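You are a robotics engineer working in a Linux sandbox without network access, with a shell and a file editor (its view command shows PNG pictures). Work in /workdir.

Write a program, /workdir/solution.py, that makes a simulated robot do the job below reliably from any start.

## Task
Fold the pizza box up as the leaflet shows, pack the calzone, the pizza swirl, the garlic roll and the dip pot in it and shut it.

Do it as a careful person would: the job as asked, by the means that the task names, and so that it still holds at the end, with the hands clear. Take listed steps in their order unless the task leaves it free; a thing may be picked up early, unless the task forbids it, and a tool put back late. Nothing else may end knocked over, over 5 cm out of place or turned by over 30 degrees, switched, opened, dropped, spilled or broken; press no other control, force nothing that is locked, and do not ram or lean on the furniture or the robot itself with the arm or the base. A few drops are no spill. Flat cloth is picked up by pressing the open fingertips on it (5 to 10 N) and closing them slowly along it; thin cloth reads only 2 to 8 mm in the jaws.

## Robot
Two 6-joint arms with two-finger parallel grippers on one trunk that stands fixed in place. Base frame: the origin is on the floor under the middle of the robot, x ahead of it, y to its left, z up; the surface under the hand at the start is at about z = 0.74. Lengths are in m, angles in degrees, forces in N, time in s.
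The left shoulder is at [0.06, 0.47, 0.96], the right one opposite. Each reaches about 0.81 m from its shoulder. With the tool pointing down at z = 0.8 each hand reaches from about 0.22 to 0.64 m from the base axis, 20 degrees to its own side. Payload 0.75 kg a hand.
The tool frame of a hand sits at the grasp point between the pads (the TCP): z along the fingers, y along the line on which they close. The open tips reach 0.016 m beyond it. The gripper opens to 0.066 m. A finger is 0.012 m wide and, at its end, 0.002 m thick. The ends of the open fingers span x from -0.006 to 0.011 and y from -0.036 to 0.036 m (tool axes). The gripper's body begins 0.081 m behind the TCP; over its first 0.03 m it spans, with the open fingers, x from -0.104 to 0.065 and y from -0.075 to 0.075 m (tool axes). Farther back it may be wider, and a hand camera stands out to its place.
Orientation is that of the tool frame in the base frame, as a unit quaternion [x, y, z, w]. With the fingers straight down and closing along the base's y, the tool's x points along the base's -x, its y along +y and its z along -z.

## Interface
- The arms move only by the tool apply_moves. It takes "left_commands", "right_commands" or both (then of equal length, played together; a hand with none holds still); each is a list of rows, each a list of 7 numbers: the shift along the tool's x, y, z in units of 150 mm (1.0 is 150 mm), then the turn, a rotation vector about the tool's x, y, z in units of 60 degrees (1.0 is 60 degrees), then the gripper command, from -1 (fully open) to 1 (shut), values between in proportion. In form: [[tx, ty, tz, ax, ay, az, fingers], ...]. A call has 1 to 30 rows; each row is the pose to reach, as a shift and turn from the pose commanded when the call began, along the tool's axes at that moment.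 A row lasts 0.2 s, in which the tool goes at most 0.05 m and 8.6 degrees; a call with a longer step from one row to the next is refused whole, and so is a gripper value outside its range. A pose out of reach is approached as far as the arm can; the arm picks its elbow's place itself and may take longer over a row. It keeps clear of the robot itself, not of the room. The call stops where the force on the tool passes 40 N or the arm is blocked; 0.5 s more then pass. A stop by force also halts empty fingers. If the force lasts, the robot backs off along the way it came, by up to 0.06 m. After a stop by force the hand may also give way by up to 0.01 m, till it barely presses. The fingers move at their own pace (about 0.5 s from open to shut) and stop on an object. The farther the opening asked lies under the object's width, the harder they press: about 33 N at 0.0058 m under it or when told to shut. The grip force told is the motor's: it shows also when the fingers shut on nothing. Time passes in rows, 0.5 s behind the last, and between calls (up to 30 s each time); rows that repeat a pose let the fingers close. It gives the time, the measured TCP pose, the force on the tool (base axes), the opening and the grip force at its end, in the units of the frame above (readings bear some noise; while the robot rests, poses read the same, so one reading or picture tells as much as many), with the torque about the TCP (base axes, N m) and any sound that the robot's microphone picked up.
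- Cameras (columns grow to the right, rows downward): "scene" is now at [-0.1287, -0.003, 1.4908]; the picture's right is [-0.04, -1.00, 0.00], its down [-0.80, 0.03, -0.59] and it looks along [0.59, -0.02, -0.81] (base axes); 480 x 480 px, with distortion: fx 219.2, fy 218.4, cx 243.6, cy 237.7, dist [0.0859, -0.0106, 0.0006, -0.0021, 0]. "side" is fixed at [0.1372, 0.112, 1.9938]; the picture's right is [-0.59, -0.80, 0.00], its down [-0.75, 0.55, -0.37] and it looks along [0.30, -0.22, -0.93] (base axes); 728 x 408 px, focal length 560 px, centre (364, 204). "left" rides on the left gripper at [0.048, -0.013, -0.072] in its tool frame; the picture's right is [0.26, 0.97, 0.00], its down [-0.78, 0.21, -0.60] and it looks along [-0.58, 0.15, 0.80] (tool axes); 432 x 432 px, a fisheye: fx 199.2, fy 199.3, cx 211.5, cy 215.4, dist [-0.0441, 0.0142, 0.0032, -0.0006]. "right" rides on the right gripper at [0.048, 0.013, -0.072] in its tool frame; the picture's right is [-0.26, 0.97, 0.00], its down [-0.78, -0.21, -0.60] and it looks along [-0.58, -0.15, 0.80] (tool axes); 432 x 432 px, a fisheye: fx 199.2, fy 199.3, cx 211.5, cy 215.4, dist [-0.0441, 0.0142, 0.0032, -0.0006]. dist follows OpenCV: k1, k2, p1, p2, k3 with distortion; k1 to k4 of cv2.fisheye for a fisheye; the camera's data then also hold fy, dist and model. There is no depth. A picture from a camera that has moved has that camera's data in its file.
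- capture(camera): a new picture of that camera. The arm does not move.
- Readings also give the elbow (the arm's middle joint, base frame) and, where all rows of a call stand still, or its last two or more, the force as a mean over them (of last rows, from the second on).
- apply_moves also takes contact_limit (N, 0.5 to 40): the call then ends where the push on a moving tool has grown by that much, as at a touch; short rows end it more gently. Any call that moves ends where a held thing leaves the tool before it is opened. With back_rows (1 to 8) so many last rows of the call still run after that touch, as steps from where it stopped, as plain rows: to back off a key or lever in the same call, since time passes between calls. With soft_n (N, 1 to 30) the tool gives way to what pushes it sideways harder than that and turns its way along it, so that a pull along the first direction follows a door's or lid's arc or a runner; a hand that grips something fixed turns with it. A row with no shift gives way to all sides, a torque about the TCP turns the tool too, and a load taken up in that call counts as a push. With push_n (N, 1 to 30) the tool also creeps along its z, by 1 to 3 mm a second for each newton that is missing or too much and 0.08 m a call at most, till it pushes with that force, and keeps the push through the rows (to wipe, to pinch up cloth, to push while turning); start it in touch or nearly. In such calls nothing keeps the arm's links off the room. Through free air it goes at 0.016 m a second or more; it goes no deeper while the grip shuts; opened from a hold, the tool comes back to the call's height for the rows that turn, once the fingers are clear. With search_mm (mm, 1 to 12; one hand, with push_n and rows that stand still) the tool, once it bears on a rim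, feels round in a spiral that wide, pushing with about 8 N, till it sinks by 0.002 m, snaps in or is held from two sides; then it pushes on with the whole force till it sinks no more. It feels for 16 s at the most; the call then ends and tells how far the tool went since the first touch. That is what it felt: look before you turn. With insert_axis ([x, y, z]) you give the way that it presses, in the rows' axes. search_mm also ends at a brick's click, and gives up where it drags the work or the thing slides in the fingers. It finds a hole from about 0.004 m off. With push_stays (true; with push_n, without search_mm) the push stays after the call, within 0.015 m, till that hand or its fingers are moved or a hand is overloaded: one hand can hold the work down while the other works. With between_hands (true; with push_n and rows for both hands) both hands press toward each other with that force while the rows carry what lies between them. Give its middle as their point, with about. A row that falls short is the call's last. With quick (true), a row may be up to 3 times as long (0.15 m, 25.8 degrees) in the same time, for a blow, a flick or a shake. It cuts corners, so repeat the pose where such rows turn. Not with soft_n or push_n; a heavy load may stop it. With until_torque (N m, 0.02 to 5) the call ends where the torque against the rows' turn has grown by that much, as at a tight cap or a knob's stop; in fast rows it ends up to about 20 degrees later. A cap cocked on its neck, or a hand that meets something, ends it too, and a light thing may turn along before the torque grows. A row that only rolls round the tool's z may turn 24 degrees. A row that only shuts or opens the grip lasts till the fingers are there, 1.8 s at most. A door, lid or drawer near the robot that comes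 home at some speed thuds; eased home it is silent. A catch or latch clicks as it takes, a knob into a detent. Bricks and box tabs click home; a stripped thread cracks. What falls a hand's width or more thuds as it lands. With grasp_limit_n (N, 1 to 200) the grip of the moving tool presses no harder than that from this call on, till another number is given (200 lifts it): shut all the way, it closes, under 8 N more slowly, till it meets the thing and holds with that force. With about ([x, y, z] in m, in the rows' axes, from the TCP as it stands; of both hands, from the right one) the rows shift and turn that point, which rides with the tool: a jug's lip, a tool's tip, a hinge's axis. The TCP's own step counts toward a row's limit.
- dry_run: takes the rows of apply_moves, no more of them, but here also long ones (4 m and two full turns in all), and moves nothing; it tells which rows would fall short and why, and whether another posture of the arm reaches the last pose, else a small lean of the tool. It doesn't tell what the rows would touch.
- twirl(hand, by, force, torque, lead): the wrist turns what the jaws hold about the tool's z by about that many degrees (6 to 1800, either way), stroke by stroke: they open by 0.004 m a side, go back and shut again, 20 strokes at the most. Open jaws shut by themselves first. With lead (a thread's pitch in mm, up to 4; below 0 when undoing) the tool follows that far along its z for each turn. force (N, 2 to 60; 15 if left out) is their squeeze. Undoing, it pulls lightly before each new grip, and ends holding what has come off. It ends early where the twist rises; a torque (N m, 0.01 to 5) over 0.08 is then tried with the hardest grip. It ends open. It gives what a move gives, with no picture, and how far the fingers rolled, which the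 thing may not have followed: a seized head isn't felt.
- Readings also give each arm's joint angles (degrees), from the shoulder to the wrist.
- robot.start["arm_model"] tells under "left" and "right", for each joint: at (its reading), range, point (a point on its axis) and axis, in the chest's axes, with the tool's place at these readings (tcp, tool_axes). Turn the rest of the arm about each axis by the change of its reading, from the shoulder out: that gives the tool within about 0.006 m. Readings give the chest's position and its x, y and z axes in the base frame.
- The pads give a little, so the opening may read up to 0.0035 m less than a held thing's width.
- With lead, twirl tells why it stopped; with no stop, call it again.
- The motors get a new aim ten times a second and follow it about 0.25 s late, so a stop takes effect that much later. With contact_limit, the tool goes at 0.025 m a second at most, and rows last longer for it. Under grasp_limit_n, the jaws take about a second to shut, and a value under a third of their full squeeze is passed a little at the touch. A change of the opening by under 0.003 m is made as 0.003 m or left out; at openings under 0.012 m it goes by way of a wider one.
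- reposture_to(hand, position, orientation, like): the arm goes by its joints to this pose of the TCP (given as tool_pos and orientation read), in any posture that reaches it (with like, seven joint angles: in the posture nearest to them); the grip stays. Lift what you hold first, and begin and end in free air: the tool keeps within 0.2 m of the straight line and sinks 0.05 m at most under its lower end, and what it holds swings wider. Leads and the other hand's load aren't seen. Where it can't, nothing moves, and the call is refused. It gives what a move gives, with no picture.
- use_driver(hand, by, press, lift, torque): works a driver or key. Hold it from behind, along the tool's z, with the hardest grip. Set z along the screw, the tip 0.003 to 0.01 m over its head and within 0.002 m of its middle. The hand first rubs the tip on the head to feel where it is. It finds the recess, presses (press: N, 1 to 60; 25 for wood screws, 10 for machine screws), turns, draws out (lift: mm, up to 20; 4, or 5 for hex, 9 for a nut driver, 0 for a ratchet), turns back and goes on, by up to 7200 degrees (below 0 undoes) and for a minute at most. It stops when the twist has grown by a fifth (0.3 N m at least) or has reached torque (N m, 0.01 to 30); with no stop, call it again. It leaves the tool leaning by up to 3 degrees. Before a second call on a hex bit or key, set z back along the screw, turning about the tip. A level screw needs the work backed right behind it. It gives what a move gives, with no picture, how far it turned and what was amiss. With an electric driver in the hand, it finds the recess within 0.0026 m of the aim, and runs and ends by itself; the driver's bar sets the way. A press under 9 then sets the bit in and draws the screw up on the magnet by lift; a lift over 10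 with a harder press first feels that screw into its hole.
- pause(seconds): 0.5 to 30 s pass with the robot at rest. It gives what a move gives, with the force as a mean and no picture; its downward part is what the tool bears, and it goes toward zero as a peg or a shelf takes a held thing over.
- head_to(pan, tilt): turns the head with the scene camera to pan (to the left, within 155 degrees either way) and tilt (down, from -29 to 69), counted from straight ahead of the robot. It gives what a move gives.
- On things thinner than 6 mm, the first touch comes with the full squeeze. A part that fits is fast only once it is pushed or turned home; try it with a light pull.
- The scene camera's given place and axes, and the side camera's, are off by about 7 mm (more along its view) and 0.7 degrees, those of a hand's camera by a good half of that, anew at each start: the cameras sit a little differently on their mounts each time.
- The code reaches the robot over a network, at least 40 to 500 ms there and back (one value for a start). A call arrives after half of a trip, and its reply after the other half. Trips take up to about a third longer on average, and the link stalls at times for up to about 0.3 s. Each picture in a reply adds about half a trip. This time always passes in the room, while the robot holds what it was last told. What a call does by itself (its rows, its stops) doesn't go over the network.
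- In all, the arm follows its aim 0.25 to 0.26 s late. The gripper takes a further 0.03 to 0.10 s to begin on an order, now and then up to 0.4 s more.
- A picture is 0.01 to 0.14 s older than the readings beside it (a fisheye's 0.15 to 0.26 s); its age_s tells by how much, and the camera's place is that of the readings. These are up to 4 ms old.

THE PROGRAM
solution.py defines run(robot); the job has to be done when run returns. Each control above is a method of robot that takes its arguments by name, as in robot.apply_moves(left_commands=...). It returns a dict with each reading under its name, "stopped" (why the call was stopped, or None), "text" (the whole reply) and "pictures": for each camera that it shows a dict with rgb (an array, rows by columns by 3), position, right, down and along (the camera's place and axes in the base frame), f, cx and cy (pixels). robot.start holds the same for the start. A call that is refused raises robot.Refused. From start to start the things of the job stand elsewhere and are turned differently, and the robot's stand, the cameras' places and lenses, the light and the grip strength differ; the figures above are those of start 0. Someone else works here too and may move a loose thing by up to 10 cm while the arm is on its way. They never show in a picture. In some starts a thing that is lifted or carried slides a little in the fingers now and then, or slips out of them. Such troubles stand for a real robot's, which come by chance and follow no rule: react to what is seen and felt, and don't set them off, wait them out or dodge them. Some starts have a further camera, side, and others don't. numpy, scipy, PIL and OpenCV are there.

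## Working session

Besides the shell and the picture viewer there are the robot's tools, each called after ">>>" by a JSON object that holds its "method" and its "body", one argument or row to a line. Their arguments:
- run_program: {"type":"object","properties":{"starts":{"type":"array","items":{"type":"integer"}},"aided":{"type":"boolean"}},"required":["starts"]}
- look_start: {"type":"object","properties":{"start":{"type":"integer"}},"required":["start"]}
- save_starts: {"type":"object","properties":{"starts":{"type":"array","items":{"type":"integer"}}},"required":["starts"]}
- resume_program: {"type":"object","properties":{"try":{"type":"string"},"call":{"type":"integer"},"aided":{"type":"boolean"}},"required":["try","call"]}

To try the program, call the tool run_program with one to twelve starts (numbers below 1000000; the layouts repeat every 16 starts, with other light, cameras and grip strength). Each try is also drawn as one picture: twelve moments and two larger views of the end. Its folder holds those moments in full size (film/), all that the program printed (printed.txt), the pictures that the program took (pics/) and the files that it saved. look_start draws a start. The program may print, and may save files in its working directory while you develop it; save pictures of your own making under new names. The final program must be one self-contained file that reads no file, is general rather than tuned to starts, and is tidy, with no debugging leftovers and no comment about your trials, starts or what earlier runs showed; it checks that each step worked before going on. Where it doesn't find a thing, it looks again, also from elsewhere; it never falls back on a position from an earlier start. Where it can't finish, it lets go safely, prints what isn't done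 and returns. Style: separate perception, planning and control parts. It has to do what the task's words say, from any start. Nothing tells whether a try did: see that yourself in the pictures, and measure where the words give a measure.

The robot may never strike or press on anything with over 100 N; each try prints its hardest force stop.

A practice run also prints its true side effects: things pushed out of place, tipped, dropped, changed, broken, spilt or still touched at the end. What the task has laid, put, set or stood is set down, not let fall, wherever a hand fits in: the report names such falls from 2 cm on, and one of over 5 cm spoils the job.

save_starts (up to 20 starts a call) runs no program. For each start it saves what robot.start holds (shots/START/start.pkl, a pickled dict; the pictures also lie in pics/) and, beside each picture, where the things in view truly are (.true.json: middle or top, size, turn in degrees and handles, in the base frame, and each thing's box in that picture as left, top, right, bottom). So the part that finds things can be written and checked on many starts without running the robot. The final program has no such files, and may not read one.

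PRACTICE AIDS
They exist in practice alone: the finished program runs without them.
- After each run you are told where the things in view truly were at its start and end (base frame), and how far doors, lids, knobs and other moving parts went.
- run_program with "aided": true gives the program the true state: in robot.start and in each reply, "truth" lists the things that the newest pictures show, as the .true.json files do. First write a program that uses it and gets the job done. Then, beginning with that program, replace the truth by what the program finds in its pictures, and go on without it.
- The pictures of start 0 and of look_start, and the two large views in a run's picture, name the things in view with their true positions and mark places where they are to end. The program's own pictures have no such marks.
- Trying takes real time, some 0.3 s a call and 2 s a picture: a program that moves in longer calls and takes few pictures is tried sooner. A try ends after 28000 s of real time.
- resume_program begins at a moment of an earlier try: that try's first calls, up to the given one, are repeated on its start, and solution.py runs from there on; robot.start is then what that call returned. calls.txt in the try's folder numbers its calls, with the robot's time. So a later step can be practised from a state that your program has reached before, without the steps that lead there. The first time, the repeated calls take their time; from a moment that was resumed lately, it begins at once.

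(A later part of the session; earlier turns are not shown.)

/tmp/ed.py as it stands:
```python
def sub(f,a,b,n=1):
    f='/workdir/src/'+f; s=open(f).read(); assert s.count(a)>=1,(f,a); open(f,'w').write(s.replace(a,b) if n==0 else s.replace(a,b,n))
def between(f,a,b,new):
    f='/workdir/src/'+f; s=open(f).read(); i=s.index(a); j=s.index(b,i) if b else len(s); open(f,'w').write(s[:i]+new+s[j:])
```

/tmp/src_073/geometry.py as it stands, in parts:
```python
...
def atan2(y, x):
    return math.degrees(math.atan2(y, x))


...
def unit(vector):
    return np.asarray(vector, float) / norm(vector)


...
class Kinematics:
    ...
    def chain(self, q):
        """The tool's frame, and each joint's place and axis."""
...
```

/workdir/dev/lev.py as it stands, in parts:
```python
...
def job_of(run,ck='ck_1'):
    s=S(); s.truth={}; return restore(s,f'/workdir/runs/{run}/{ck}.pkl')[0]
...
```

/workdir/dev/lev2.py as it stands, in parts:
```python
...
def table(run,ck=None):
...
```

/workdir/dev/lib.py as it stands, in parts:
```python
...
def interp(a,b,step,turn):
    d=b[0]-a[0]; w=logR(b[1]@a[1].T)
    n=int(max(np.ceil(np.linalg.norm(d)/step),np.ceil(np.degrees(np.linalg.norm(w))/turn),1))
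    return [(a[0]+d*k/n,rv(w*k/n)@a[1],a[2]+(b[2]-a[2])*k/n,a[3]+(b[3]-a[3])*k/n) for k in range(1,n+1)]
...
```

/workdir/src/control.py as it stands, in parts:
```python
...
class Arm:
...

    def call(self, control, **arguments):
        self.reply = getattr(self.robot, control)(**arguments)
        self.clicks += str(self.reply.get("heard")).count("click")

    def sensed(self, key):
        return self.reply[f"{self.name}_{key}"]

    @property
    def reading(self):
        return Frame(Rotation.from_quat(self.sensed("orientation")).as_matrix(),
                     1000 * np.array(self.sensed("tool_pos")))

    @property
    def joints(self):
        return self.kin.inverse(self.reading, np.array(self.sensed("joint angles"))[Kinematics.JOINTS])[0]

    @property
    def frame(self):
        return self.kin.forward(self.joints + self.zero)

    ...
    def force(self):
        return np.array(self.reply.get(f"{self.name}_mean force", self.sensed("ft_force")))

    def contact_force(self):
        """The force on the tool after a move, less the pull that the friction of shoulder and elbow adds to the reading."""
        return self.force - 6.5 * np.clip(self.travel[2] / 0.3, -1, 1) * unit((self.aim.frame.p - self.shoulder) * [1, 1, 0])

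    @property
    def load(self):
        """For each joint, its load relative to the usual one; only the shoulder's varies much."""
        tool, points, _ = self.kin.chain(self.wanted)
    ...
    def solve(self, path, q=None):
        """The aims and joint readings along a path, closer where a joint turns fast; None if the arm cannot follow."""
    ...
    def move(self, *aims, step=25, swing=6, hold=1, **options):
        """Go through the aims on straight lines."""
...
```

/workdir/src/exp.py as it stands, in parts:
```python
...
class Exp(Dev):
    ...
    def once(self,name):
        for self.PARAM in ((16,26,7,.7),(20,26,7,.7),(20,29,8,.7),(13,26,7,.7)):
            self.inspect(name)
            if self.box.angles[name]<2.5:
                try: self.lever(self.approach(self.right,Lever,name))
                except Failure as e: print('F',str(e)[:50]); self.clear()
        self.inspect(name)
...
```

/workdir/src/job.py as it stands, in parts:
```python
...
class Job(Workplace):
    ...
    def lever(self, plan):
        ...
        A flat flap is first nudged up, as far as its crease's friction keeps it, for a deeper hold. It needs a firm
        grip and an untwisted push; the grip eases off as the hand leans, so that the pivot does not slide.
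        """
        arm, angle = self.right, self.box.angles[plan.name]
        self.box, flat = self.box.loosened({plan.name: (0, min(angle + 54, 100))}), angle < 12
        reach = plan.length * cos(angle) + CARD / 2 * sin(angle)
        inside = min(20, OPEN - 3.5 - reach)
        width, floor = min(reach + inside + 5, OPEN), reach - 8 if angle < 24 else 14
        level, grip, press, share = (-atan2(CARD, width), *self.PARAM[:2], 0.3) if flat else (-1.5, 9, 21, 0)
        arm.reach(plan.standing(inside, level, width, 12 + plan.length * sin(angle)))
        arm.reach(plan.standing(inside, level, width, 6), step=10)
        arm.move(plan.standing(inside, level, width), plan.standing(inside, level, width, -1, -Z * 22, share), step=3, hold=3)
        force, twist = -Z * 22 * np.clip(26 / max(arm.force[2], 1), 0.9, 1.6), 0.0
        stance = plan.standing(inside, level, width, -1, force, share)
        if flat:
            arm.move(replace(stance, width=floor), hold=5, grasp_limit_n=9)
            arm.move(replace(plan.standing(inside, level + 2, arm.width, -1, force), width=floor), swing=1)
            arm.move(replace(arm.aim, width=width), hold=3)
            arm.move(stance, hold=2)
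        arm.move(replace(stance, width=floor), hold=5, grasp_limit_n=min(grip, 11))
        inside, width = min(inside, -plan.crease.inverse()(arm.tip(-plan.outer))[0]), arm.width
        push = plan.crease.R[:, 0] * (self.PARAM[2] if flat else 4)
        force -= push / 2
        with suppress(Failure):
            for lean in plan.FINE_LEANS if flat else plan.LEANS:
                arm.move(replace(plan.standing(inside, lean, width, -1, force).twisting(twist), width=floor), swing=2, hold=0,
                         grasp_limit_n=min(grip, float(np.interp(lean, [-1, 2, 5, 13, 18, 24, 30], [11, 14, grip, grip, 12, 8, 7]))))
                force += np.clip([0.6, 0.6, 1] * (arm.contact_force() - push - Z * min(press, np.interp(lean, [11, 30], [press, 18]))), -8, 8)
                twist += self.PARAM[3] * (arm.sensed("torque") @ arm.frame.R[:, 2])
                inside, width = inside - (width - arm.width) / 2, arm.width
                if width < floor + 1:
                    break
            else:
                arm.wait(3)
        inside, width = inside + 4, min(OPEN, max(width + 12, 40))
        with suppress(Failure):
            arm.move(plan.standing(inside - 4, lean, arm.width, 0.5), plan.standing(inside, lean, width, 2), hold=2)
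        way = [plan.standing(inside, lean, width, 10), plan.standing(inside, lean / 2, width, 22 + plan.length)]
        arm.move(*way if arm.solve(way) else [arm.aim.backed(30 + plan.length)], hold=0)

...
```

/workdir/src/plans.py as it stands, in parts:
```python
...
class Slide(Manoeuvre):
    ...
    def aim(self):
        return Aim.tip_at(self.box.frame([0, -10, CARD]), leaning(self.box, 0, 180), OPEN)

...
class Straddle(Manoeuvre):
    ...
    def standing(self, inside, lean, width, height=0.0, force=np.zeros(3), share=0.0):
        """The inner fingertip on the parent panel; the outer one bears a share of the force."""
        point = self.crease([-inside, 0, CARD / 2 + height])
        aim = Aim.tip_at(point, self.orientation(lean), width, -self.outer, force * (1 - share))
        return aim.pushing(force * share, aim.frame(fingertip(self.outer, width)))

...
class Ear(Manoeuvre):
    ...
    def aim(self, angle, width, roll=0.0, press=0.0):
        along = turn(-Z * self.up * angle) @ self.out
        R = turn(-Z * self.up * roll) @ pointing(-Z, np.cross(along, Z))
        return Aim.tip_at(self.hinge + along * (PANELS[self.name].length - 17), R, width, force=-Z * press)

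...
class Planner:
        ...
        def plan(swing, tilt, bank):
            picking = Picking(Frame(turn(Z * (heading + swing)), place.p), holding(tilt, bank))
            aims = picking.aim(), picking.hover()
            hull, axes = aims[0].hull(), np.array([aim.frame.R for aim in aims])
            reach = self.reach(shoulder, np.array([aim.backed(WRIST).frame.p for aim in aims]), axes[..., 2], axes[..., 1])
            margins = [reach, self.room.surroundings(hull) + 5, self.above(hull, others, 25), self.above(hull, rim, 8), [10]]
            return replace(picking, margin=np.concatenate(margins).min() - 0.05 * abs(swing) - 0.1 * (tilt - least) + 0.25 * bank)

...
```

```bash
cd /workdir; cat > /tmp/t8.py <<'E'
import sys,glob; sys.path.insert(0,'/workdir/dev')
from lev2 import *
for run in sorted(r.split('/')[-1] for a in sys.argv[1:] for r in glob.glob('/workdir/runs/'+a+'*')):
    T=table(run); arm=job_of(run).right
    for st,R in list(T.items())[1::2]:
        s=np.zeros(6); o=[]
        for r in R[:11]:
            s=s+np.clip(np.abs(r['dq'])/0.15,0,1)*(np.sign(r['dq'])-s); arm.wanted=r['q']
            _,p,a=arm.kin.chain(r['q']); fr=np.radians(s*(arm.lag[1]-arm.lag[0])/2)*JOINT_STIFFNESS
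            b=r['B'].T@np.linalg.solve(np.cross(a[:3],(p[4]-p[:3])/1000),fr[:3])
            o.append('%.0f,%.0f>%.0f,%.0f'%(r['F'][0],r['F'][2],*(r['F']+b)[[0,2]]))
        print(run[4:],st[2][:6],' '.join(o))
E
python /tmp/t8.py 077
```

```text
start13 far si 0,22>12,12 1,25>-6,22 6,11>-15,20 1,1>-20,11 -8,22>14,12 -6,24>16,14 10,11>-11,21 9,16>-12,26 14,21>-7,30 13,24>-8,34 13,26>-7,35
start13 near s -3,25>-2,14 -4,24>11,14 -5,25>11,15 -2,28>5,24 8,14>-8,24 7,13>-8,24 -5,17>10,8 -6,33>9,22 -16,28>-0,18 -9,23>6,13 -10,26>6,16
start13 near s -4,19>5,8 -2,17>13,7 -7,20>8,10 -6,21>8,12 2,16>-10,21 3,14>-9,20 -10,27>5,17 -11,27>5,17 -10,26>5,16 -10,24>5,13 -12,25>4,15
start13 flap 2,14>8,3 -2,26>2,16 4,15>-9,26 2,2>-12,13 -3,25>10,14 -2,28>11,18 4,13>-8,24 2,18>-10,28 2,25>-11,36 -1,27>-13,38 -4,26>-14,37
start14 far si 2,22>21,13 -8,25>3,18 5,13>-32,23 2,0>31,-5 -13,24>26,15 -12,25>28,16 9,16>-29,25 -2,18>-39,27 21,24>-15,33 11,28>-25,38 8,26>-26,36
start14 near s 5,21>8,12 -1,27>-2,21 5,15>-24,25 -1,15>-30,24 -12,25>17,15 -7,25>22,15 8,15>-21,24 1,21>-27,30 -1,24>-26,34 -1,22>-28,31 3,24>-25,33
start14 far wi -2,21>5,11 1,28>-1,24 3,15>-12,25 2,15>-12,25 -8,24>7,14 -7,26>8,15 5,13>-9,23 7,13>-7,23 10,23>-5,33 13,24>-1,34 11,25>-3,35
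start14 flap -1,22>-0,11 -1,22>9,11 -5,20>8,9 -2,1>5,1 9,6>-3,17 4,8>-8,19 -1,8>11,-3 -15,26>-3,14 -13,25>-0,14 -14,28>-1,18 -12,27>0,16
start4 far si -3,21>11,11 -2,28>3,22 8,13>-16,22 2,12>-21,22 -7,24>17,14 -4,26>21,16 8,12>-15,21 11,16>-13,25 13,23>-10,33 12,25>-11,35 11,27>-11,36
start4 far si -3,21>22,11 -6,26>0,22 6,14>-18,23 7,13>-17,23 -7,23>17,13 -3,25>22,15 7,13>-17,23 10,17>-13,27 14,21>-9,31 11,25>-12,35 12,28>-11,38
start4 near s -1,19>-0,9 -3,24>15,14 -7,25>12,15 -6,26>13,16 5,15>-14,25 3,13>-15,23 -8,21>10,11 -11,29>8,19 -7,26>12,16 -9,27>10,18 -10,25>9,15
start4 near s -1,23>3,13 -2,23>3,16 -5,22>13,12 -3,24>15,14 6,11>-12,21 5,10>-14,20 -3,8>15,-2 -13,26>5,16 -10,24>9,15 -9,27>10,17 -11,27>8,17
start4 far wi -12,25>6,15 -3,25>16,15 5,12>-13,22 5,11>-13,21 -7,22>11,12 -6,22>12,12 8,10>-10,20 11,13>-7,23 11,20>-6,30 14,25>-4,35 14,28>-4,38
start4 far wi 1,22>2,12 -1,26>-4,21 3,14>-15,24 2,13>-17,23 -9,22>10,12 -6,21>13,12 8,11>-11,21 12,16>-6,26 14,21>-4,31 14,24>-4,34 15,25>-3,35
```

```bash
cd /workdir; cp -r src /tmp/src_077; cat > /tmp/e1.py <<'E'
exec(open('/tmp/ed.py').read())
between('control.py','    def contact_force(self):','    @property\n    def load','''    def contact_force(self):
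        """The force on the tool after a move, less what the friction of shoulder and elbow adds to the reading."""
        falling, rising = self.lag
        shoulder, elbow = ((2 * self.lead - falling - rising) / (rising - falling))[1:3].clip(-1, 1)
        return self.force - 6 * shoulder * Z - 6.5 * elbow * unit((self.aim.frame.p - self.shoulder) * [1, 1, 0])

''')
sub('job.py','''np.interp(lean, [-1, 2, 5, 13, 18, 24, 30], [11, 14, grip, grip, 12, 8, 7]))))
                force += np.clip([0.6, 0.6, 1] * (arm.contact_force() - push - Z * min(press, np.interp(lean, [11, 30], [press, 18]))), -8, 8)
''','''np.interp(lean, [-1, 2, 5, 13, 18, 24, 30], [11, 16, grip, grip, 14, 8, 7]))))
                excess = arm.contact_force() - push - Z * np.interp(lean, [11, 30], [press, 16])
                force += np.clip([0.6 * excess[0], 0.6 * excess[1], max(excess[2], arm.force[2] - 32)], -8, 8)
''')
sub('job.py','''                if width < floor + 1:
                    break''','''                if width < floor + 1 or arm.sensed("finger_force") < 2 or abs(arm.wanted[4]) < 17:
                    break''')
sub('job.py','''force, twist = -Z * 22 * np.clip(26 / max(arm.force[2], 1), 0.9, 1.6), 0.0''','''force, twist = -Z * 22 * np.clip(27 / max(arm.force[2], 1), 0.9, 1.6), 0.0''')
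sub('job.py','''            arm.move(stance, hold=2)
''','''            arm.move(stance, hold=2)
            force += Z * min(0, arm.contact_force()[2] - 21)
            stance = plan.standing(inside, level, width, -1, force, share)
''')
sub('job.py','level, grip, press, share = (-atan2(CARD, width), *self.PARAM[:2], 0.3) if flat else (-1.5, 9, 21, 0)','level, grip, press, share = (-atan2(CARD, width), *self.PARAM[:2], 0.3) if flat else (-1.5, 9, 20, 0)')
sub('exp.py','((16,26,7,.7),(20,26,7,.7),(20,29,8,.7),(13,26,7,.7))','((20,32,8,.7),(23,34,9,.7),(18,32,9,.7))*2')
E
python /tmp/e1.py; cat /tmp/ed.py; sed -n '/def lever/,/def overfold/p' src/job.py | sed -n 8,45p
```

```text
def sub(f,a,b,n=1):
    f='/workdir/src/'+f; s=open(f).read(); assert s.count(a)>=1,(f,a); open(f,'w').write(s.replace(a,b) if n==0 else s.replace(a,b,n))
def between(f,a,b,new):
    f='/workdir/src/'+f; s=open(f).read(); i=s.index(a); j=s.index(b,i) if b else len(s); open(f,'w').write(s[:i]+new+s[j:])
        self.box, flat = self.box.loosened({plan.name: (0, min(angle + 54, 100))}), angle < 12
        reach = plan.length * cos(angle) + CARD / 2 * sin(angle)
        inside = min(20, OPEN - 3.5 - reach)
        width, floor = min(reach + inside + 5, OPEN), reach - 8 if angle < 24 else 14
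        level, grip, press, share = (-atan2(CARD, width), *self.PARAM[:2], 0.3) if flat else (-1.5, 9, 20, 0)
        arm.reach(plan.standing(inside, level, width, 12 + plan.length * sin(angle)))
        arm.reach(plan.standing(inside, level, width, 6), step=10)
        arm.move(plan.standing(inside, level, width), plan.standing(inside, level, width, -1, -Z * 22, share), step=3, hold=3)
        force, twist = -Z * 22 * np.clip(27 / max(arm.force[2], 1), 0.9, 1.6), 0.0
        stance = plan.standing(inside, level, width, -1, force, share)
        if flat:
            arm.move(replace(stance, width=floor), hold=5, grasp_limit_n=9)
            arm.move(replace(plan.standing(inside, level + 2, arm.width, -1, force), width=floor), swing=1)
            arm.move(replace(arm.aim, width=width), hold=3)
            arm.move(stance, hold=2)
            force += Z * min(0, arm.contact_force()[2] - 21)
            stance = plan.standing(inside, level, width, -1, force, share)
        arm.move(replace(stance, width=floor), hold=5, grasp_limit_n=min(grip, 11))
        inside, width = min(inside, -plan.crease.inverse()(arm.tip(-plan.outer))[0]), arm.width
        push = plan.crease.R[:, 0] * (self.PARAM[2] if flat else 4)
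        force -= push / 2
        with suppress(Failure):
            for lean in plan.FINE_LEANS if flat else plan.LEANS:
                arm.move(replace(plan.standing(inside, lean, width, -1, force).twisting(twist), width=floor), swing=2, hold=0,
                         grasp_limit_n=min(grip, float(np.interp(lean, [-1, 2, 5, 13, 18, 24, 30], [11, 16, grip, grip, 14, 8, 7]))))
                excess = arm.contact_force() - push - Z * np.interp(lean, [11, 30], [press, 16])
                force += np.clip([0.6 * excess[0], 0.6 * excess[1], max(excess[2], arm.force[2] - 32)], -8, 8)
                twist += self.PARAM[3] * (arm.sensed("torque") @ arm.frame.R[:, 2])
                inside, width = inside - (width - arm.width) / 2, arm.width
                if width < floor + 1 or arm.sensed("finger_force") < 2 or abs(arm.wanted[4]) < 17:
                    break
            else:
                arm.wait(3)
        inside, width = inside + 4, min(OPEN, max(width + 12, 40))
        with suppress(Failure):
            arm.move(plan.standing(inside - 4, lean, arm.width, 0.5), plan.standing(inside, lean, width, 2), hold=2)
        way = [plan.standing(inside, lean, width, 10), plan.standing(inside, lean / 2, width, 22 + plan.length)]
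        arm.move(*way if arm.solve(way) else [arm.aim.backed(30 + plan.length)], hold=0)
```

>>> {"method": "run_program", "body": {
  "starts": [4,13,14,10],
  "aided": true
}}

```text
start 4: the program ran to its end; ended at 473 s after 266 calls; force stops 1, the hardest at 40 N; side effects: none; picture: runs/078_start4/film.png
truly, at the start (base frame, m): pizza box middle [0.343, -0.15, 0.741], turned 168.0 degrees; calzone middle [0.36, 0.154, 0.762], turned -87.0 degrees; pizza box inside top [0.342, -0.152, 0.743], turned 168.0 degrees; pizza swirl middle [0.44, 0.15, 0.76], turned -53.0 degrees; garlic roll middle [0.52, 0.145, 0.762], turned -93.0 degrees; dip pot middle [0.598, 0.141, 0.762], turned -83.0 degrees; cooling board middle [0.48, 0.147, 0.745], turned -93.0 degrees; pizza box inner wall middle [0.38, 0.021, 0.741], turned to 0.0 degrees (shut 90.0, open 0.0); folded class t-shirt middle [0.426, 0.373, 0.791], turned -90.0 degrees; pizza box wall top middle [0.374, -0.006, 0.741], turned to -0.0 degrees (shut 90.0, open 0.0); folded class t-shirt middle [0.428, 0.38, 0.771], turned -89.0 degrees; folded class t-shirt middle [0.416, 0.374, 0.75], turned -91.0 degrees; pizza box front wall middle [0.368, -0.032, 0.741], turned to -0.0 degrees (shut 90.0, open 0.0); pizza box right front ear middle [0.256, -0.006, 0.741], turned to -0.0 degrees (shut 90.0, open 0.0); pizza box right side middle [0.23, -0.126, 0.741], turned to 0.0 degrees (shut 90.0, open 0.0); pizza box left front ear middle [0.482, -0.055, 0.741], turned to -0.0 degrees (shut 90.0, open 0.0)
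truly, at the end (base frame, m): pizza box middle [0.422, -0.148, 0.742], turned 161.0 degrees; calzone middle [0.36, 0.154, 0.762], turned -87.0 degrees; pizza box inside top [0.421, -0.15, 0.743], turned 161.0 degrees; pizza swirl middle [0.44, 0.15, 0.76], turned -53.0 degrees; garlic roll middle [0.52, 0.145, 0.762], turned -93.0 degrees; dip pot middle [0.598, 0.141, 0.762], turned -83.0 degrees; folded class t-shirt middle [0.426, 0.373, 0.791], turned -90.0 degrees; pizza box lid flap middle [0.311, -0.477, 0.742], turned to 2.7 degrees (shut 90.0, open 0.0); folded class t-shirt middle [0.428, 0.38, 0.771], turned -89.0 degrees; pizza box lid middle [0.346, -0.372, 0.741], turned to 0.0 degrees (shut 90.0, open 0.0); folded class t-shirt middle [0.416, 0.374, 0.75], turned -91.0 degrees; pizza box left lid wing middle [0.445, -0.409, 0.743], turned to 3.4 degrees (shut 90.0, open 0.0); pizza box right lid wing middle [0.245, -0.341, 0.742], turned to 0.2 degrees (shut 90.0, open 0.0); pizza box back wall middle [0.383, -0.263, 0.742], turned to -0.0 degrees (shut 90.0, open 0.0); pizza box left back ear middle [0.493, -0.299, 0.745], turned to 0.2 degrees (shut 90.0, open 0.0); pizza box right back ear middle [0.275, -0.225, 0.749], turned to 0.1 degrees (shut 90.0, open 0.0)
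truly, parts that move: pizza box inner wall turns from 90 (shut) to 0 (open) degrees: 0 at the start, 0 to 0 on the way, 0 at the end; pizza box wall top turns from 90 (shut) to 0 (open) degrees: -0 at the start, -0 to -0 on the way, 0 at the end; pizza box front wall turns from 90 (shut) to 0 (open) degrees: -0 at the start, -0 to 0.4 on the way, 0.1 at the end; pizza box right front ear turns from 90 (shut) to 0 (open) degrees: -0 at the start, -0 to 0.2 on the way, 0.1 at the end; pizza box right side turns from 90 (shut) to 0 (open) degrees: 0 at the start, 0 to 37.9 on the way, 16.9 at the end; pizza box left front ear turns from 90 (shut) to 0 (open) degrees: -0 at the start, -0 to -0 on the way, -0 at the end; pizza box right back ear turns from 90 (shut) to 0 (open) degrees: 0 at the start, 0 to 0.2 on the way, 0.1 at the end; pizza box back wall turns from 90 (shut) to 0 (open) degrees: -0 at the start, -0.2 to 0.2 on the way, -0 at the end
fS 20/32/8/0.7 0>9>0 -3 2 -1 | fS 23/34/9/0.7 0>14>1 -5 4 -1 | fS 18/32/9/0.7 1>27>8 -6 12 -4 | nS 20/32/8/0.7 0>14>2 0 0 -0 | nS 23/34/9/0.7 2>38>17 10 2 4 | fW 20/32/8/0.7 0>17>3 1 1 -1 | FL 20/32/8/0.7 0>17>3 6 8 0 | 266 t472 END flap  | nS=17 FL=3 fW=3 fS=8 box 422 -148 742 yaw -19 tilt 0
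wall 282

start 13: the program ran to its end; ended at 540 s after 347 calls; force stops 2, the hardest at 43 N; side effects: none; picture: runs/078_start13/film.png
truly, at the start (base frame, m): pizza box middle [0.322, -0.173, 0.741], turned 175.0 degrees; calzone middle [0.228, 0.151, 0.762], turned -81.0 degrees; pizza box inside top [0.322, -0.175, 0.743], turned 175.0 degrees; pizza swirl middle [0.307, 0.155, 0.76], turned -47.0 degrees; garlic roll middle [0.387, 0.16, 0.762], turned -87.0 degrees; dip pot middle [0.465, 0.165, 0.762], turned -77.0 degrees; cooling board middle [0.347, 0.158, 0.745], turned -87.0 degrees; folded class t-shirt middle [0.376, 0.373, 0.791], turned -90.0 degrees; pizza box front wall middle [0.333, -0.053, 0.741], turned to -0.0 degrees (shut 90.0, open 0.0); pizza box wall top middle [0.336, -0.025, 0.741], turned to -0.0 degrees (shut 90.0, open 0.0); folded class t-shirt middle [0.378, 0.38, 0.771], turned -89.0 degrees; pizza box inner wall middle [0.338, 0.001, 0.741], turned to 0.0 degrees (shut 90.0, open 0.0); pizza box left side middle [0.437, -0.184, 0.741], turned to 0.0 degrees (shut 90.0, open 0.0); pizza box right side middle [0.207, -0.162, 0.741], turned to 0.0 degrees (shut 90.0, open 0.0); folded class t-shirt middle [0.366, 0.374, 0.75], turned -91.0 degrees; pizza box left front ear middle [0.448, -0.062, 0.741], turned to -0.0 degrees (shut 90.0, open 0.0)
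truly, at the end (base frame, m): pizza box middle [0.35, -0.119, 0.742], turned 180.0 degrees; calzone middle [0.228, 0.151, 0.762], turned -81.0 degrees; pizza box inside top [0.35, -0.121, 0.743], turned 180.0 degrees; pizza swirl middle [0.307, 0.155, 0.76], turned -47.0 degrees; garlic roll middle [0.387, 0.16, 0.762], turned -87.0 degrees; dip pot middle [0.465, 0.165, 0.762], turned -77.0 degrees; folded class t-shirt middle [0.376, 0.373, 0.791], turned -90.0 degrees; folded class t-shirt middle [0.378, 0.38, 0.771], turned -89.0 degrees; pizza box lid flap middle [0.349, -0.466, 0.743], turned to 3.2 degrees (shut 90.0, open 0.0); folded class t-shirt middle [0.366, 0.374, 0.75], turned -91.0 degrees; pizza box lid middle [0.349, -0.355, 0.741], turned to 0.0 degrees (shut 90.0, open 0.0); pizza box right lid wing middle [0.244, -0.358, 0.742], turned to 0.5 degrees (shut 90.0, open 0.0); pizza box left lid wing middle [0.455, -0.359, 0.743], turned to 3.3 degrees (shut 90.0, open 0.0); pizza box back wall middle [0.35, -0.24, 0.742], turned to -0.0 degrees (shut 90.0, open 0.0); pizza box right back ear middle [0.236, -0.239, 0.749], turned to 0.3 degrees (shut 90.0, open 0.0); pizza box left back ear middle [0.464, -0.24, 0.75], turned to 0.1 degrees (shut 90.0, open 0.0)
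truly, parts that move: pizza box front wall turns from 90 (shut) to 0 (open) degrees: -0 at the start, -0 to 0.5 on the way, 0 at the end; pizza box wall top turns from 90 (shut) to 0 (open) degrees: -0 at the start, -0.1 to -0 on the way, -0.1 at the end; pizza box inner wall turns from 90 (shut) to 0 (open) degrees: 0 at the start, 0 to 0 on the way, -0 at the end; pizza box left side turns from 90 (shut) to 0 (open) degrees: 0 at the start, 0 to 42.3 on the way, 20.6 at the end; pizza box right side turns from 90 (shut) to 0 (open) degrees: 0 at the start, 0 to 38.8 on the way, 17.4 at the end; pizza box left front ear turns from 90 (shut) to 0 (open) degrees: -0 at the start, -0 to 6.6 on the way, 0.5 at the end; pizza box right front ear turns from 90 (shut) to 0 (open) degrees: -0 at the start, -0 to 0.3 on the way, 0.2 at the end; pizza box lid flap turns from 90 (shut) to 0 (open) degrees: 0 at the start, 0 to 18.2 on the way, 3.2 at the end
fS 20/32/8/0.7 0>14>0 0 1 -0 | fS 23/34/9/0.7 0>14>0 -4 0 0 | fS 18/32/9/0.7 0>16>2 -2 2 -1 | fS 20/32/8/0.7 2>42>20 -7 3 -1 | nS 20/32/8/0.7 0>12>0 6 5 3 | nS 23/34/9/0.7 0>39>17 2 2 1 | fW 20/32/8/0.7 0>10>1 3 1 -0 | fW 23/34/9/0.7 1>10>1 -2 0 0 | fW 18/32/9/0.7 1>18>3 -1 1 0 | FL 20/32/8/0.7 0>18>3 -1 0 0 | 347 t540 END flap  | fS=21 nS=17 FL=3 fW=3 box 350 -119 742 yaw 0 tilt 0
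wall 331

start 14: the program ran to its end; ended at 455 s after 335 calls; force stops 4, the hardest at 40 N; side effects: none; picture: runs/078_start14/film.png
truly, at the start (base frame, m): pizza box middle [0.445, -0.104, 0.741], turned 144.0 degrees; calzone middle [0.39, 0.231, 0.762], turned -84.0 degrees; pizza box inside top [0.444, -0.105, 0.743], turned 144.0 degrees; pizza swirl middle [0.47, 0.231, 0.76], turned -50.0 degrees; garlic roll middle [0.55, 0.231, 0.762], turned -90.0 degrees; dip pot middle [0.628, 0.231, 0.762], turned -80.0 degrees; pizza box right side middle [0.351, -0.037, 0.741], turned to 0.0 degrees (shut 90.0, open 0.0); pizza box right back ear middle [0.282, -0.134, 0.741], turned to 0.0 degrees (shut 90.0, open 0.0); pizza box back wall middle [0.375, -0.202, 0.741], turned to -0.0 degrees (shut 90.0, open 0.0); pizza box right front ear middle [0.423, 0.063, 0.741], turned to -0.0 degrees (shut 90.0, open 0.0); pizza box right lid wing middle [0.22, -0.237, 0.741], turned to 0.0 degrees (shut 90.0, open 0.0); pizza box front wall middle [0.516, -0.006, 0.741], turned to -0.0 degrees (shut 90.0, open 0.0); pizza box lid middle [0.308, -0.296, 0.741], turned to -0.0 degrees (shut 90.0, open 0.0); pizza box left side middle [0.539, -0.171, 0.741], turned to 0.0 degrees (shut 90.0, open 0.0); pizza box left back ear middle [0.469, -0.269, 0.741], turned to 0.0 degrees (shut 90.0, open 0.0); pizza box wall top middle [0.532, 0.016, 0.741], turned to -0.0 degrees (shut 90.0, open 0.0)
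truly, at the end (base frame, m): pizza box middle [0.465, -0.092, 0.742], turned 155.0 degrees; calzone middle [0.39, 0.231, 0.762], turned -84.0 degrees; pizza box inside top [0.464, -0.094, 0.743], turned 155.0 degrees; pizza swirl middle [0.47, 0.231, 0.76], turned -50.0 degrees; garlic roll middle [0.55, 0.231, 0.762], turned -90.0 degrees; dip pot middle [0.628, 0.231, 0.762], turned -80.0 degrees; pizza box lid flap middle [0.317, -0.404, 0.749], turned to 23.6 degrees (shut 90.0, open 0.0); folded class t-shirt middle [0.526, 0.423, 0.791], turned -90.0 degrees; folded class t-shirt middle [0.528, 0.43, 0.771], turned -89.0 degrees; pizza box left lid wing middle [0.458, -0.354, 0.743], turned to 3.9 degrees (shut 90.0, open 0.0); folded class t-shirt middle [0.516, 0.424, 0.75], turned -91.0 degrees; pizza box lid middle [0.364, -0.306, 0.741], turned to 0.0 degrees (shut 90.0, open 0.0); pizza box right lid wing middle [0.267, -0.263, 0.742], turned to 0.0 degrees (shut 90.0, open 0.0); pizza box back wall middle [0.413, -0.201, 0.742], turned to -0.0 degrees (shut 90.0, open 0.0); pizza box left back ear middle [0.518, -0.25, 0.744], turned to 0.3 degrees (shut 90.0, open 0.0); cooling board middle [0.51, 0.231, 0.745], turned -90.0 degrees
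truly, parts that move: pizza box right side turns from 90 (shut) to 0 (open) degrees: 0 at the start, 0 to 34.8 on the way, 14.8 at the end; pizza box right back ear turns from 90 (shut) to 0 (open) degrees: 0 at the start, 0 to 0.2 on the way, 0.1 at the end; pizza box back wall turns from 90 (shut) to 0 (open) degrees: -0 at the start, -0.2 to 0.2 on the way, -0 at the end; pizza box right front ear turns from 90 (shut) to 0 (open) degrees: -0 at the start, -0 to 0.5 on the way, 0.3 at the end; pizza box right lid wing turns from 90 (shut) to 0 (open) degrees: 0 at the start, 0 to 0 on the way, 0 at the end; pizza box front wall turns from 90 (shut) to 0 (open) degrees: -0 at the start, -0 to 0.8 on the way, 0.4 at the end; pizza box lid turns from 90 (shut) to 0 (open) degrees: -0 at the start, -0.1 to 0.1 on the way, 0 at the end; pizza box left side turns from 90 (shut) to 0 (open) degrees: 0 at the start, 0 to 22 on the way, 6.1 at the end
fS 20/32/8/0.7 0>9>0 -6 2 1 | fS 23/34/9/0.7 0>11>0 -5 8 -0 | fS 18/32/9/0.7 0>22>6 -8 8 1 | nS 20/32/8/0.7 0>10>0 10 -5 3 | nS 23/34/9/0.7 0>11>0 0 0 0 | nS 18/32/9/0.7 0>17>1 9 -2 3 | nS 20/32/8/0.7 1>35>15 8 -2 4 | fW 20/32/8/0.7 0>15>1 1 0 0 | fW 23/34/9/0.7 1>19>4 3 4 -1 | FL 20/32/8/0.7 0>48>24 8 -1 0 | 335 t454 END flap  | nS=15 fS=6 FL=24 fW=4 box 465 -92 742 yaw -25 tilt 0
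wall 279

start 10: the program ran to its end; ended at 500 s after 360 calls; force stops 2, the hardest at 44 N; side effects: none; picture: runs/078_start10/film.png
truly, at the start (base frame, m): pizza box middle [0.366, -0.258, 0.741], turned -176.0 degrees; calzone middle [0.264, 0.057, 0.762], turned -87.0 degrees; pizza box inside top [0.366, -0.259, 0.743], turned -176.0 degrees; pizza swirl middle [0.344, 0.053, 0.76], turned -53.0 degrees; garlic roll middle [0.424, 0.05, 0.762], turned -93.0 degrees; dip pot middle [0.501, 0.046, 0.762], turned -83.0 degrees; pizza box left side middle [0.482, -0.25, 0.741], turned to 0.0 degrees (shut 90.0, open 0.0); pizza box front wall middle [0.359, -0.137, 0.741], turned to -0.0 degrees (shut 90.0, open 0.0); cooling board middle [0.384, 0.052, 0.745], turned -93.0 degrees; pizza box right side middle [0.251, -0.265, 0.741], turned to 0.0 degrees (shut 90.0, open 0.0); pizza box back wall middle [0.374, -0.378, 0.741], turned to -0.0 degrees (shut 90.0, open 0.0); pizza box leaflet middle [0.614, -0.323, 0.873], turned -85.0 degrees; pizza box wall top middle [0.357, -0.11, 0.741], turned to -0.0 degrees (shut 90.0, open 0.0); pizza box inner wall middle [0.355, -0.083, 0.741], turned to 0.0 degrees (shut 90.0, open 0.0); pizza box left front ear middle [0.474, -0.128, 0.741], turned to -0.0 degrees (shut 90.0, open 0.0); pizza box right front ear middle [0.243, -0.143, 0.741], turned to -0.0 degrees (shut 90.0, open 0.0)
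truly, at the end (base frame, m): pizza box middle [0.318, -0.241, 0.742], turned -170.0 degrees; calzone middle [0.264, 0.057, 0.762], turned -87.0 degrees; pizza box inside top [0.318, -0.243, 0.743], turned -170.0 degrees; pizza swirl middle [0.344, 0.053, 0.76], turned -53.0 degrees; garlic roll middle [0.424, 0.05, 0.762], turned -93.0 degrees; dip pot middle [0.501, 0.046, 0.762], turned -83.0 degrees; pizza box lid middle [0.36, -0.473, 0.741], turned to 0.0 degrees (shut 90.0, open 0.0); pizza box right lid wing middle [0.256, -0.496, 0.742], turned to 0.7 degrees (shut 90.0, open 0.0); pizza box lid flap middle [0.38, -0.581, 0.749], turned to 22.6 degrees (shut 90.0, open 0.0); pizza box back wall middle [0.339, -0.36, 0.742], turned to -0.0 degrees (shut 90.0, open 0.0); pizza box left lid wing middle [0.465, -0.458, 0.743], turned to 3.9 degrees (shut 90.0, open 0.0); folded class t-shirt middle [0.376, 0.273, 0.791], turned -90.0 degrees; pizza box right back ear middle [0.226, -0.38, 0.742], turned to 0.3 degrees (shut 90.0, open 0.0); folded class t-shirt middle [0.378, 0.28, 0.771], turned -89.0 degrees; pizza box left back ear middle [0.453, -0.339, 0.743], turned to 0.2 degrees (shut 90.0, open 0.0); folded class t-shirt middle [0.366, 0.274, 0.75], turned -91.0 degrees
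truly, parts that move: pizza box left side turns from 90 (shut) to 0 (open) degrees: 0 at the start, 0 to 18.3 on the way, 3.8 at the end; pizza box front wall turns from 90 (shut) to 0 (open) degrees: -0 at the start, -0 to 0.2 on the way, 0.1 at the end; pizza box right side turns from 90 (shut) to 0 (open) degrees: 0 at the start, 0 to 0.4 on the way, 0.4 at the end; pizza box back wall turns from 90 (shut) to 0 (open) degrees: -0 at the start, -0.1 to 0.2 on the way, -0 at the end; pizza box wall top turns from 90 (shut) to 0 (open) degrees: -0 at the start, -0 to -0 on the way, 0 at the end; pizza box inner wall turns from 90 (shut) to 0 (open) degrees: 0 at the start, 0 to 0 on the way, 0 at the end; pizza box left front ear turns from 90 (shut) to 0 (open) degrees: -0 at the start, -0 to -0 on the way, -0 at the end; pizza box right front ear turns from 90 (shut) to 0 (open) degrees: -0 at the start, -0 to 0.2 on the way, 0.1 at the end
fS 20/32/8/0.7 0>18>4 -7 2 -0 | nS 20/32/8/0.7 0>0>0 0 0 0 | nS 23/34/9/0.7 0>0>0 0 0 0 | nS 18/32/9/0.7 0>0>0 0 0 0 | nS 20/32/8/0.7 0>0>0 0 0 0 | nS 23/34/9/0.7 0>0>0 0 0 0 | nS 18/32/9/0.7 0>0>0 0 0 0 | F the right arm stopped in row 6 (right hand): the f
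fW 23/34/9/0.7 0>9>1 -15 -4 1 | fW 18/32/9/0.7 1>18>4 -6 -7 3 | FL 20/32/8/0.7 -0>47>23 0 4 -1 | 360 t500 END flap  | fS=4 FL=23 fW=4 box 318 -241 742 yaw 10 tilt 0
wall 281
```

```bash
cd /workdir; grep -h "STOP\|station\|FAIL" runs/078_start*/detail.txt | cut -c1-130; grep "lever from\|look" runs/078_start10/detail.txt | sed -n 3,7p | cut -c1-150; python dev/lev2.py 078_start10 1 | cut -c1-110;  python dev/lev2.py 078_start14 0 1 2| cut -c1-110
```

```text
69 t113 station Lever [ 365.5 -262.4    2.7] -> [ 320.  -327.     2.7]
107 t170 station Lever [ 322.5 -312.5    4.5] -> [ 360.  -326.     4.5]
121 t188 station Lever [ 362.5 -329.5    3. ] -> [ 360. -346.    3.]
244 t336 station Lever [ 360.7 -344.4    3. ] -> [ 320. -367.    3.]
252 STOP stopped in row 6 (right hand): the force on the tool passed its limit at 40 N (the readings are from after the
255 t353 station Lever [ 361.7 -343.     3.4] -> [ 320.  -367.     3.4]
316 t435 station Lever [ 302.9 -375.4    9.3] -> [ 320.  -254.     9.3]
356 STOP stopped in row 2 (right hand): the force on the tool passed its limit at 44 N (the readings are from after the
176 t292 station Lever [ 307.2 -167.7   -6.3] -> [ 367.  -167.    -6.3]
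211 STOP stopped in row 2 (right hand): the force on the tool passed its limit at 43 N (the readings are from after the
240 t387 station Lever [ 378.6 -162.8   -1.9] -> [ 354.  -127.    -1.9]
342 STOP stopped in row 2 (right hand): the force on the tool passed its limit at 40 N (the readings are from after the
91 STOP stopped in row 1 (right hand): the force on the tool passed its limit at 40 N (the readings are from after the
116 STOP stopped in row 2 (right hand): the force on the tool passed its limit at 40 N (the readings are from after the
169 STOP stopped in row 1 (right hand): the force on the tool passed its limit at 40 N (the readings are from after the
191 STOP stopped in row 1 (right hand): the force on the tool passed its limit at 40 N (the readings are from after the
146 t269 station Lever [ 332.2 -132.1  -18.1] -> [ 400.  -153.   -18.1]
261 STOP stopped in row 2 (right hand): the force on the tool passed its limit at 40 N (the readings are from after the
107 t170 lever from 83 fS 0>18>4 d -7 2 -0
110 t173 look 1 at [ 324.  -308.     5.3] moved [1.5 4.5 0.8] err [-1.3 -4.4 -1. ] 
121 t188 look 1 at [ 364.  -325.     3.8] moved [0.5 4.2 0.4] err [-1.5 -4.5 -0.8] 
124 t191 look 1 at [ 364.  -325.     3.8] moved [1.5 4.5 0.8] err [-1.7 -4.7 -0.7] 
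134 t204 look 1 at [ 363.  -340.     3.8] moved [3.6 6.2 0.7] err [-2.2 -4.5 -0.8] 
(134, 149, 'near side', '0>0>0', '0 0 0') 
(72, 93, 'far side', '0>9>0', '-6 2 1') dir -66
  76 in -12,3.3 l-3 w65.9/0 F -17  -1   3 slide  -3   1 dq  1.3 -0.1 a0
  79 in -8,1.2 l-2 w65.9/0 F   7   1  19 slide  -2  -1 dq  0.9  0.7 a0
  80 in -9,1.0 l-2 w60.5/8 F   7   2  27 slide  -0  -0 dq -0.2  0.4 a0
  81 in -8,1.4 l2 w47.9/2 F   8   4  16 slide   0  -2 dq -1.4  2.4 a1
  82 in -9,1.3 l3 w65.5/0 F   6   2  15 slide  -1   0 dq -0.1  0.1 a1
  83 in -9,1.0 l-1 w65.9/0 F -11   1  25 slide   0   0 dq  1.5 -2.6 a1
  84 in -9,1.0 l-2 w60.5/10 F -13   2  27 slide  -0  -0 dq  0.4 -0.7 a1
  85 in -9,1.5 l0 w60.5/9 F  10  -3  16 slide   0   0 dq -1.0  1.8 a3
  86 in -9,1.5 l1 w60.1/12 F   4  -8  21 slide   0   0 dq -0.7  1.4 a4
  87 in -8,1.4 l2 w59.0/16 F  17  -8  24 slide  -1   2 dq -0.2  0.3 a5
  88 in -7,1.3 l3 w59.0/16 F  13  -8  26 slide  -0   0 dq -0.9  1.7 a6
  89 in -8,1.3 l4 w59.0/20 F   7  -7  28 slide   0   1 dq -0.3  0.6 a8
  90 in -8,1.6 l5 w58.7/20 F  12 -10  25 slide  -0   0 dq -0.8  1.5 a9
  91 in -6,2.3 l7 w65.9/0 F  -7   0   1 slide  -0   5 dq -0.4  0.6 a0
(96, 118, 'far side', '0>11>0', '-5 8 -0') dir -66
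  103 in -11,1.3 l-2 w65.9/0 F  -7   1  21 slide  -1  -0 dq  0.5  0.6 a0
  104 in -11,1.2 l-2 w63.0/9 F -10   2  26 slide   0  -0 dq  0.0 -0.1 a0
  105 in -11,1.3 l2 w63.0/8 F   2   2  16 slide  -0  -0 dq -0.8  1.2 a5
  106 in -11,2.1 l1 w65.9/0 F   1  -0   0 slide  -2   1 dq -0.1  0.0 a1
  107 in -11,1.3 l-2 w65.9/1 F -13   2  22 slide   0  -0 dq  0.9 -1.3 a1
  108 in -10,1.1 l-2 w61.9/9 F -14   2  27 slide   0  -0 dq  0.2 -0.3 a1
  109 in -11,1.3 l-0 w61.9/10 F  11  -6  17 slide   0   1 dq -1.2  2.1 a3
  110 in -11,1.3 l1 w61.9/12 F  10  -8  21 slide   0   0 dq -0.5  0.9 a4
  111 in -11,1.2 l2 w61.6/16 F   5  -9  28 slide  -0   0 dq -0.7  1.4 a6
  112 in -11,1.2 l3 w61.6/19 F  15  -8  27 slide  -0   0 dq -0.1  0.1 a8
  113 in -11,1.3 l3 w61.6/19 F   9 -11  30 slide   0   1 dq -0.3  0.6 a8
  114 in -10,1.4 l6 w61.2/19 F  13  -7  26 slide  -0   0 dq -0.9  1.8 a11
  115 in -11,1.3 l6 w61.2/19 F   9 -11  28 slide   0   2 dq -0.4  0.9 a11
  116 in -11,2.2 l9 w49.7/0 F  -7  -0   2 slide  -0   0 dq -0.6  1.2 a0
(121, 146, 'far side', '0>22>6', '-8 8 1') dir -68
  128 in -8,1.2 l-2 w65.9/0 F   0   1  19 slide  -2  -1 dq  1.0 -0.0 a0
  129 in -7,1.1 l-1 w59.8/6 F   5   2  26 slide   0  -0 dq -0.1  0.1 a0
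  130 in -8,1.5 l2 w47.5/2 F   7   2  15 slide   0  -2 dq -1.2  2.1 a1
  131 in -8,1.6 l3 w65.9/0 F  11   1  14 slide  -1   1 dq -0.3  0.3 a1
  132 in -7,1.4 l-1 w65.9/0 F  -9   1  23 slide  -0  -0 dq  1.3 -2.2 a1
  133 in -7,1.0 l-2 w59.8/9 F   2   2  27 slide   0   0 dq  0.5 -0.8 a1
  134 in -8,1.4 l-0 w59.4/9 F  12  -6  15 slide  -0   0 dq -1.2  2.1 a3
  135 in -8,1.7 l1 w59.4/13 F  10  -8  21 slide   0  -0 dq -0.8  1.5 a5
  136 in -8,1.6 l2 w59.0/16 F  13  -9  24 slide   0  -0 dq -0.5  0.9 a6
  137 in -8,1.4 l3 w59.0/16 F  11  -9  27 slide  -0   0 dq -0.5  0.9 a8
  138 in -8,1.3 l4 w59.0/16 F   6  -9  28 slide   0   0 dq -0.4  0.7 a9
  139 in -9,1.5 l6 w59.0/16 F  12  -9  24 slide  -0   0 dq -0.4  0.8 a11
  140 in -8,1.5 l7 w58.7/16 F  11  -9  25 slide   0  -0 dq -0.6  1.3 a13
  141 in -8,1.6 l8 w58.7/16 F  10 -10  27 slide   0   0 dq -0.3  0.6 a14
  142 in -8,1.7 l11 w58.3/15 F  11 -11  27 slide  -0   0 dq -0.6  1.2 a17
  143 in -8,1.7 l15 w58.0/14 F   8  -9  24 slide   0   0 dq -0.8  1.8 a22
  144 in -8,1.9 l18 w51.1/0 F   5  -8  21 slide   1   9 dq -0.2  1.0 a6
```

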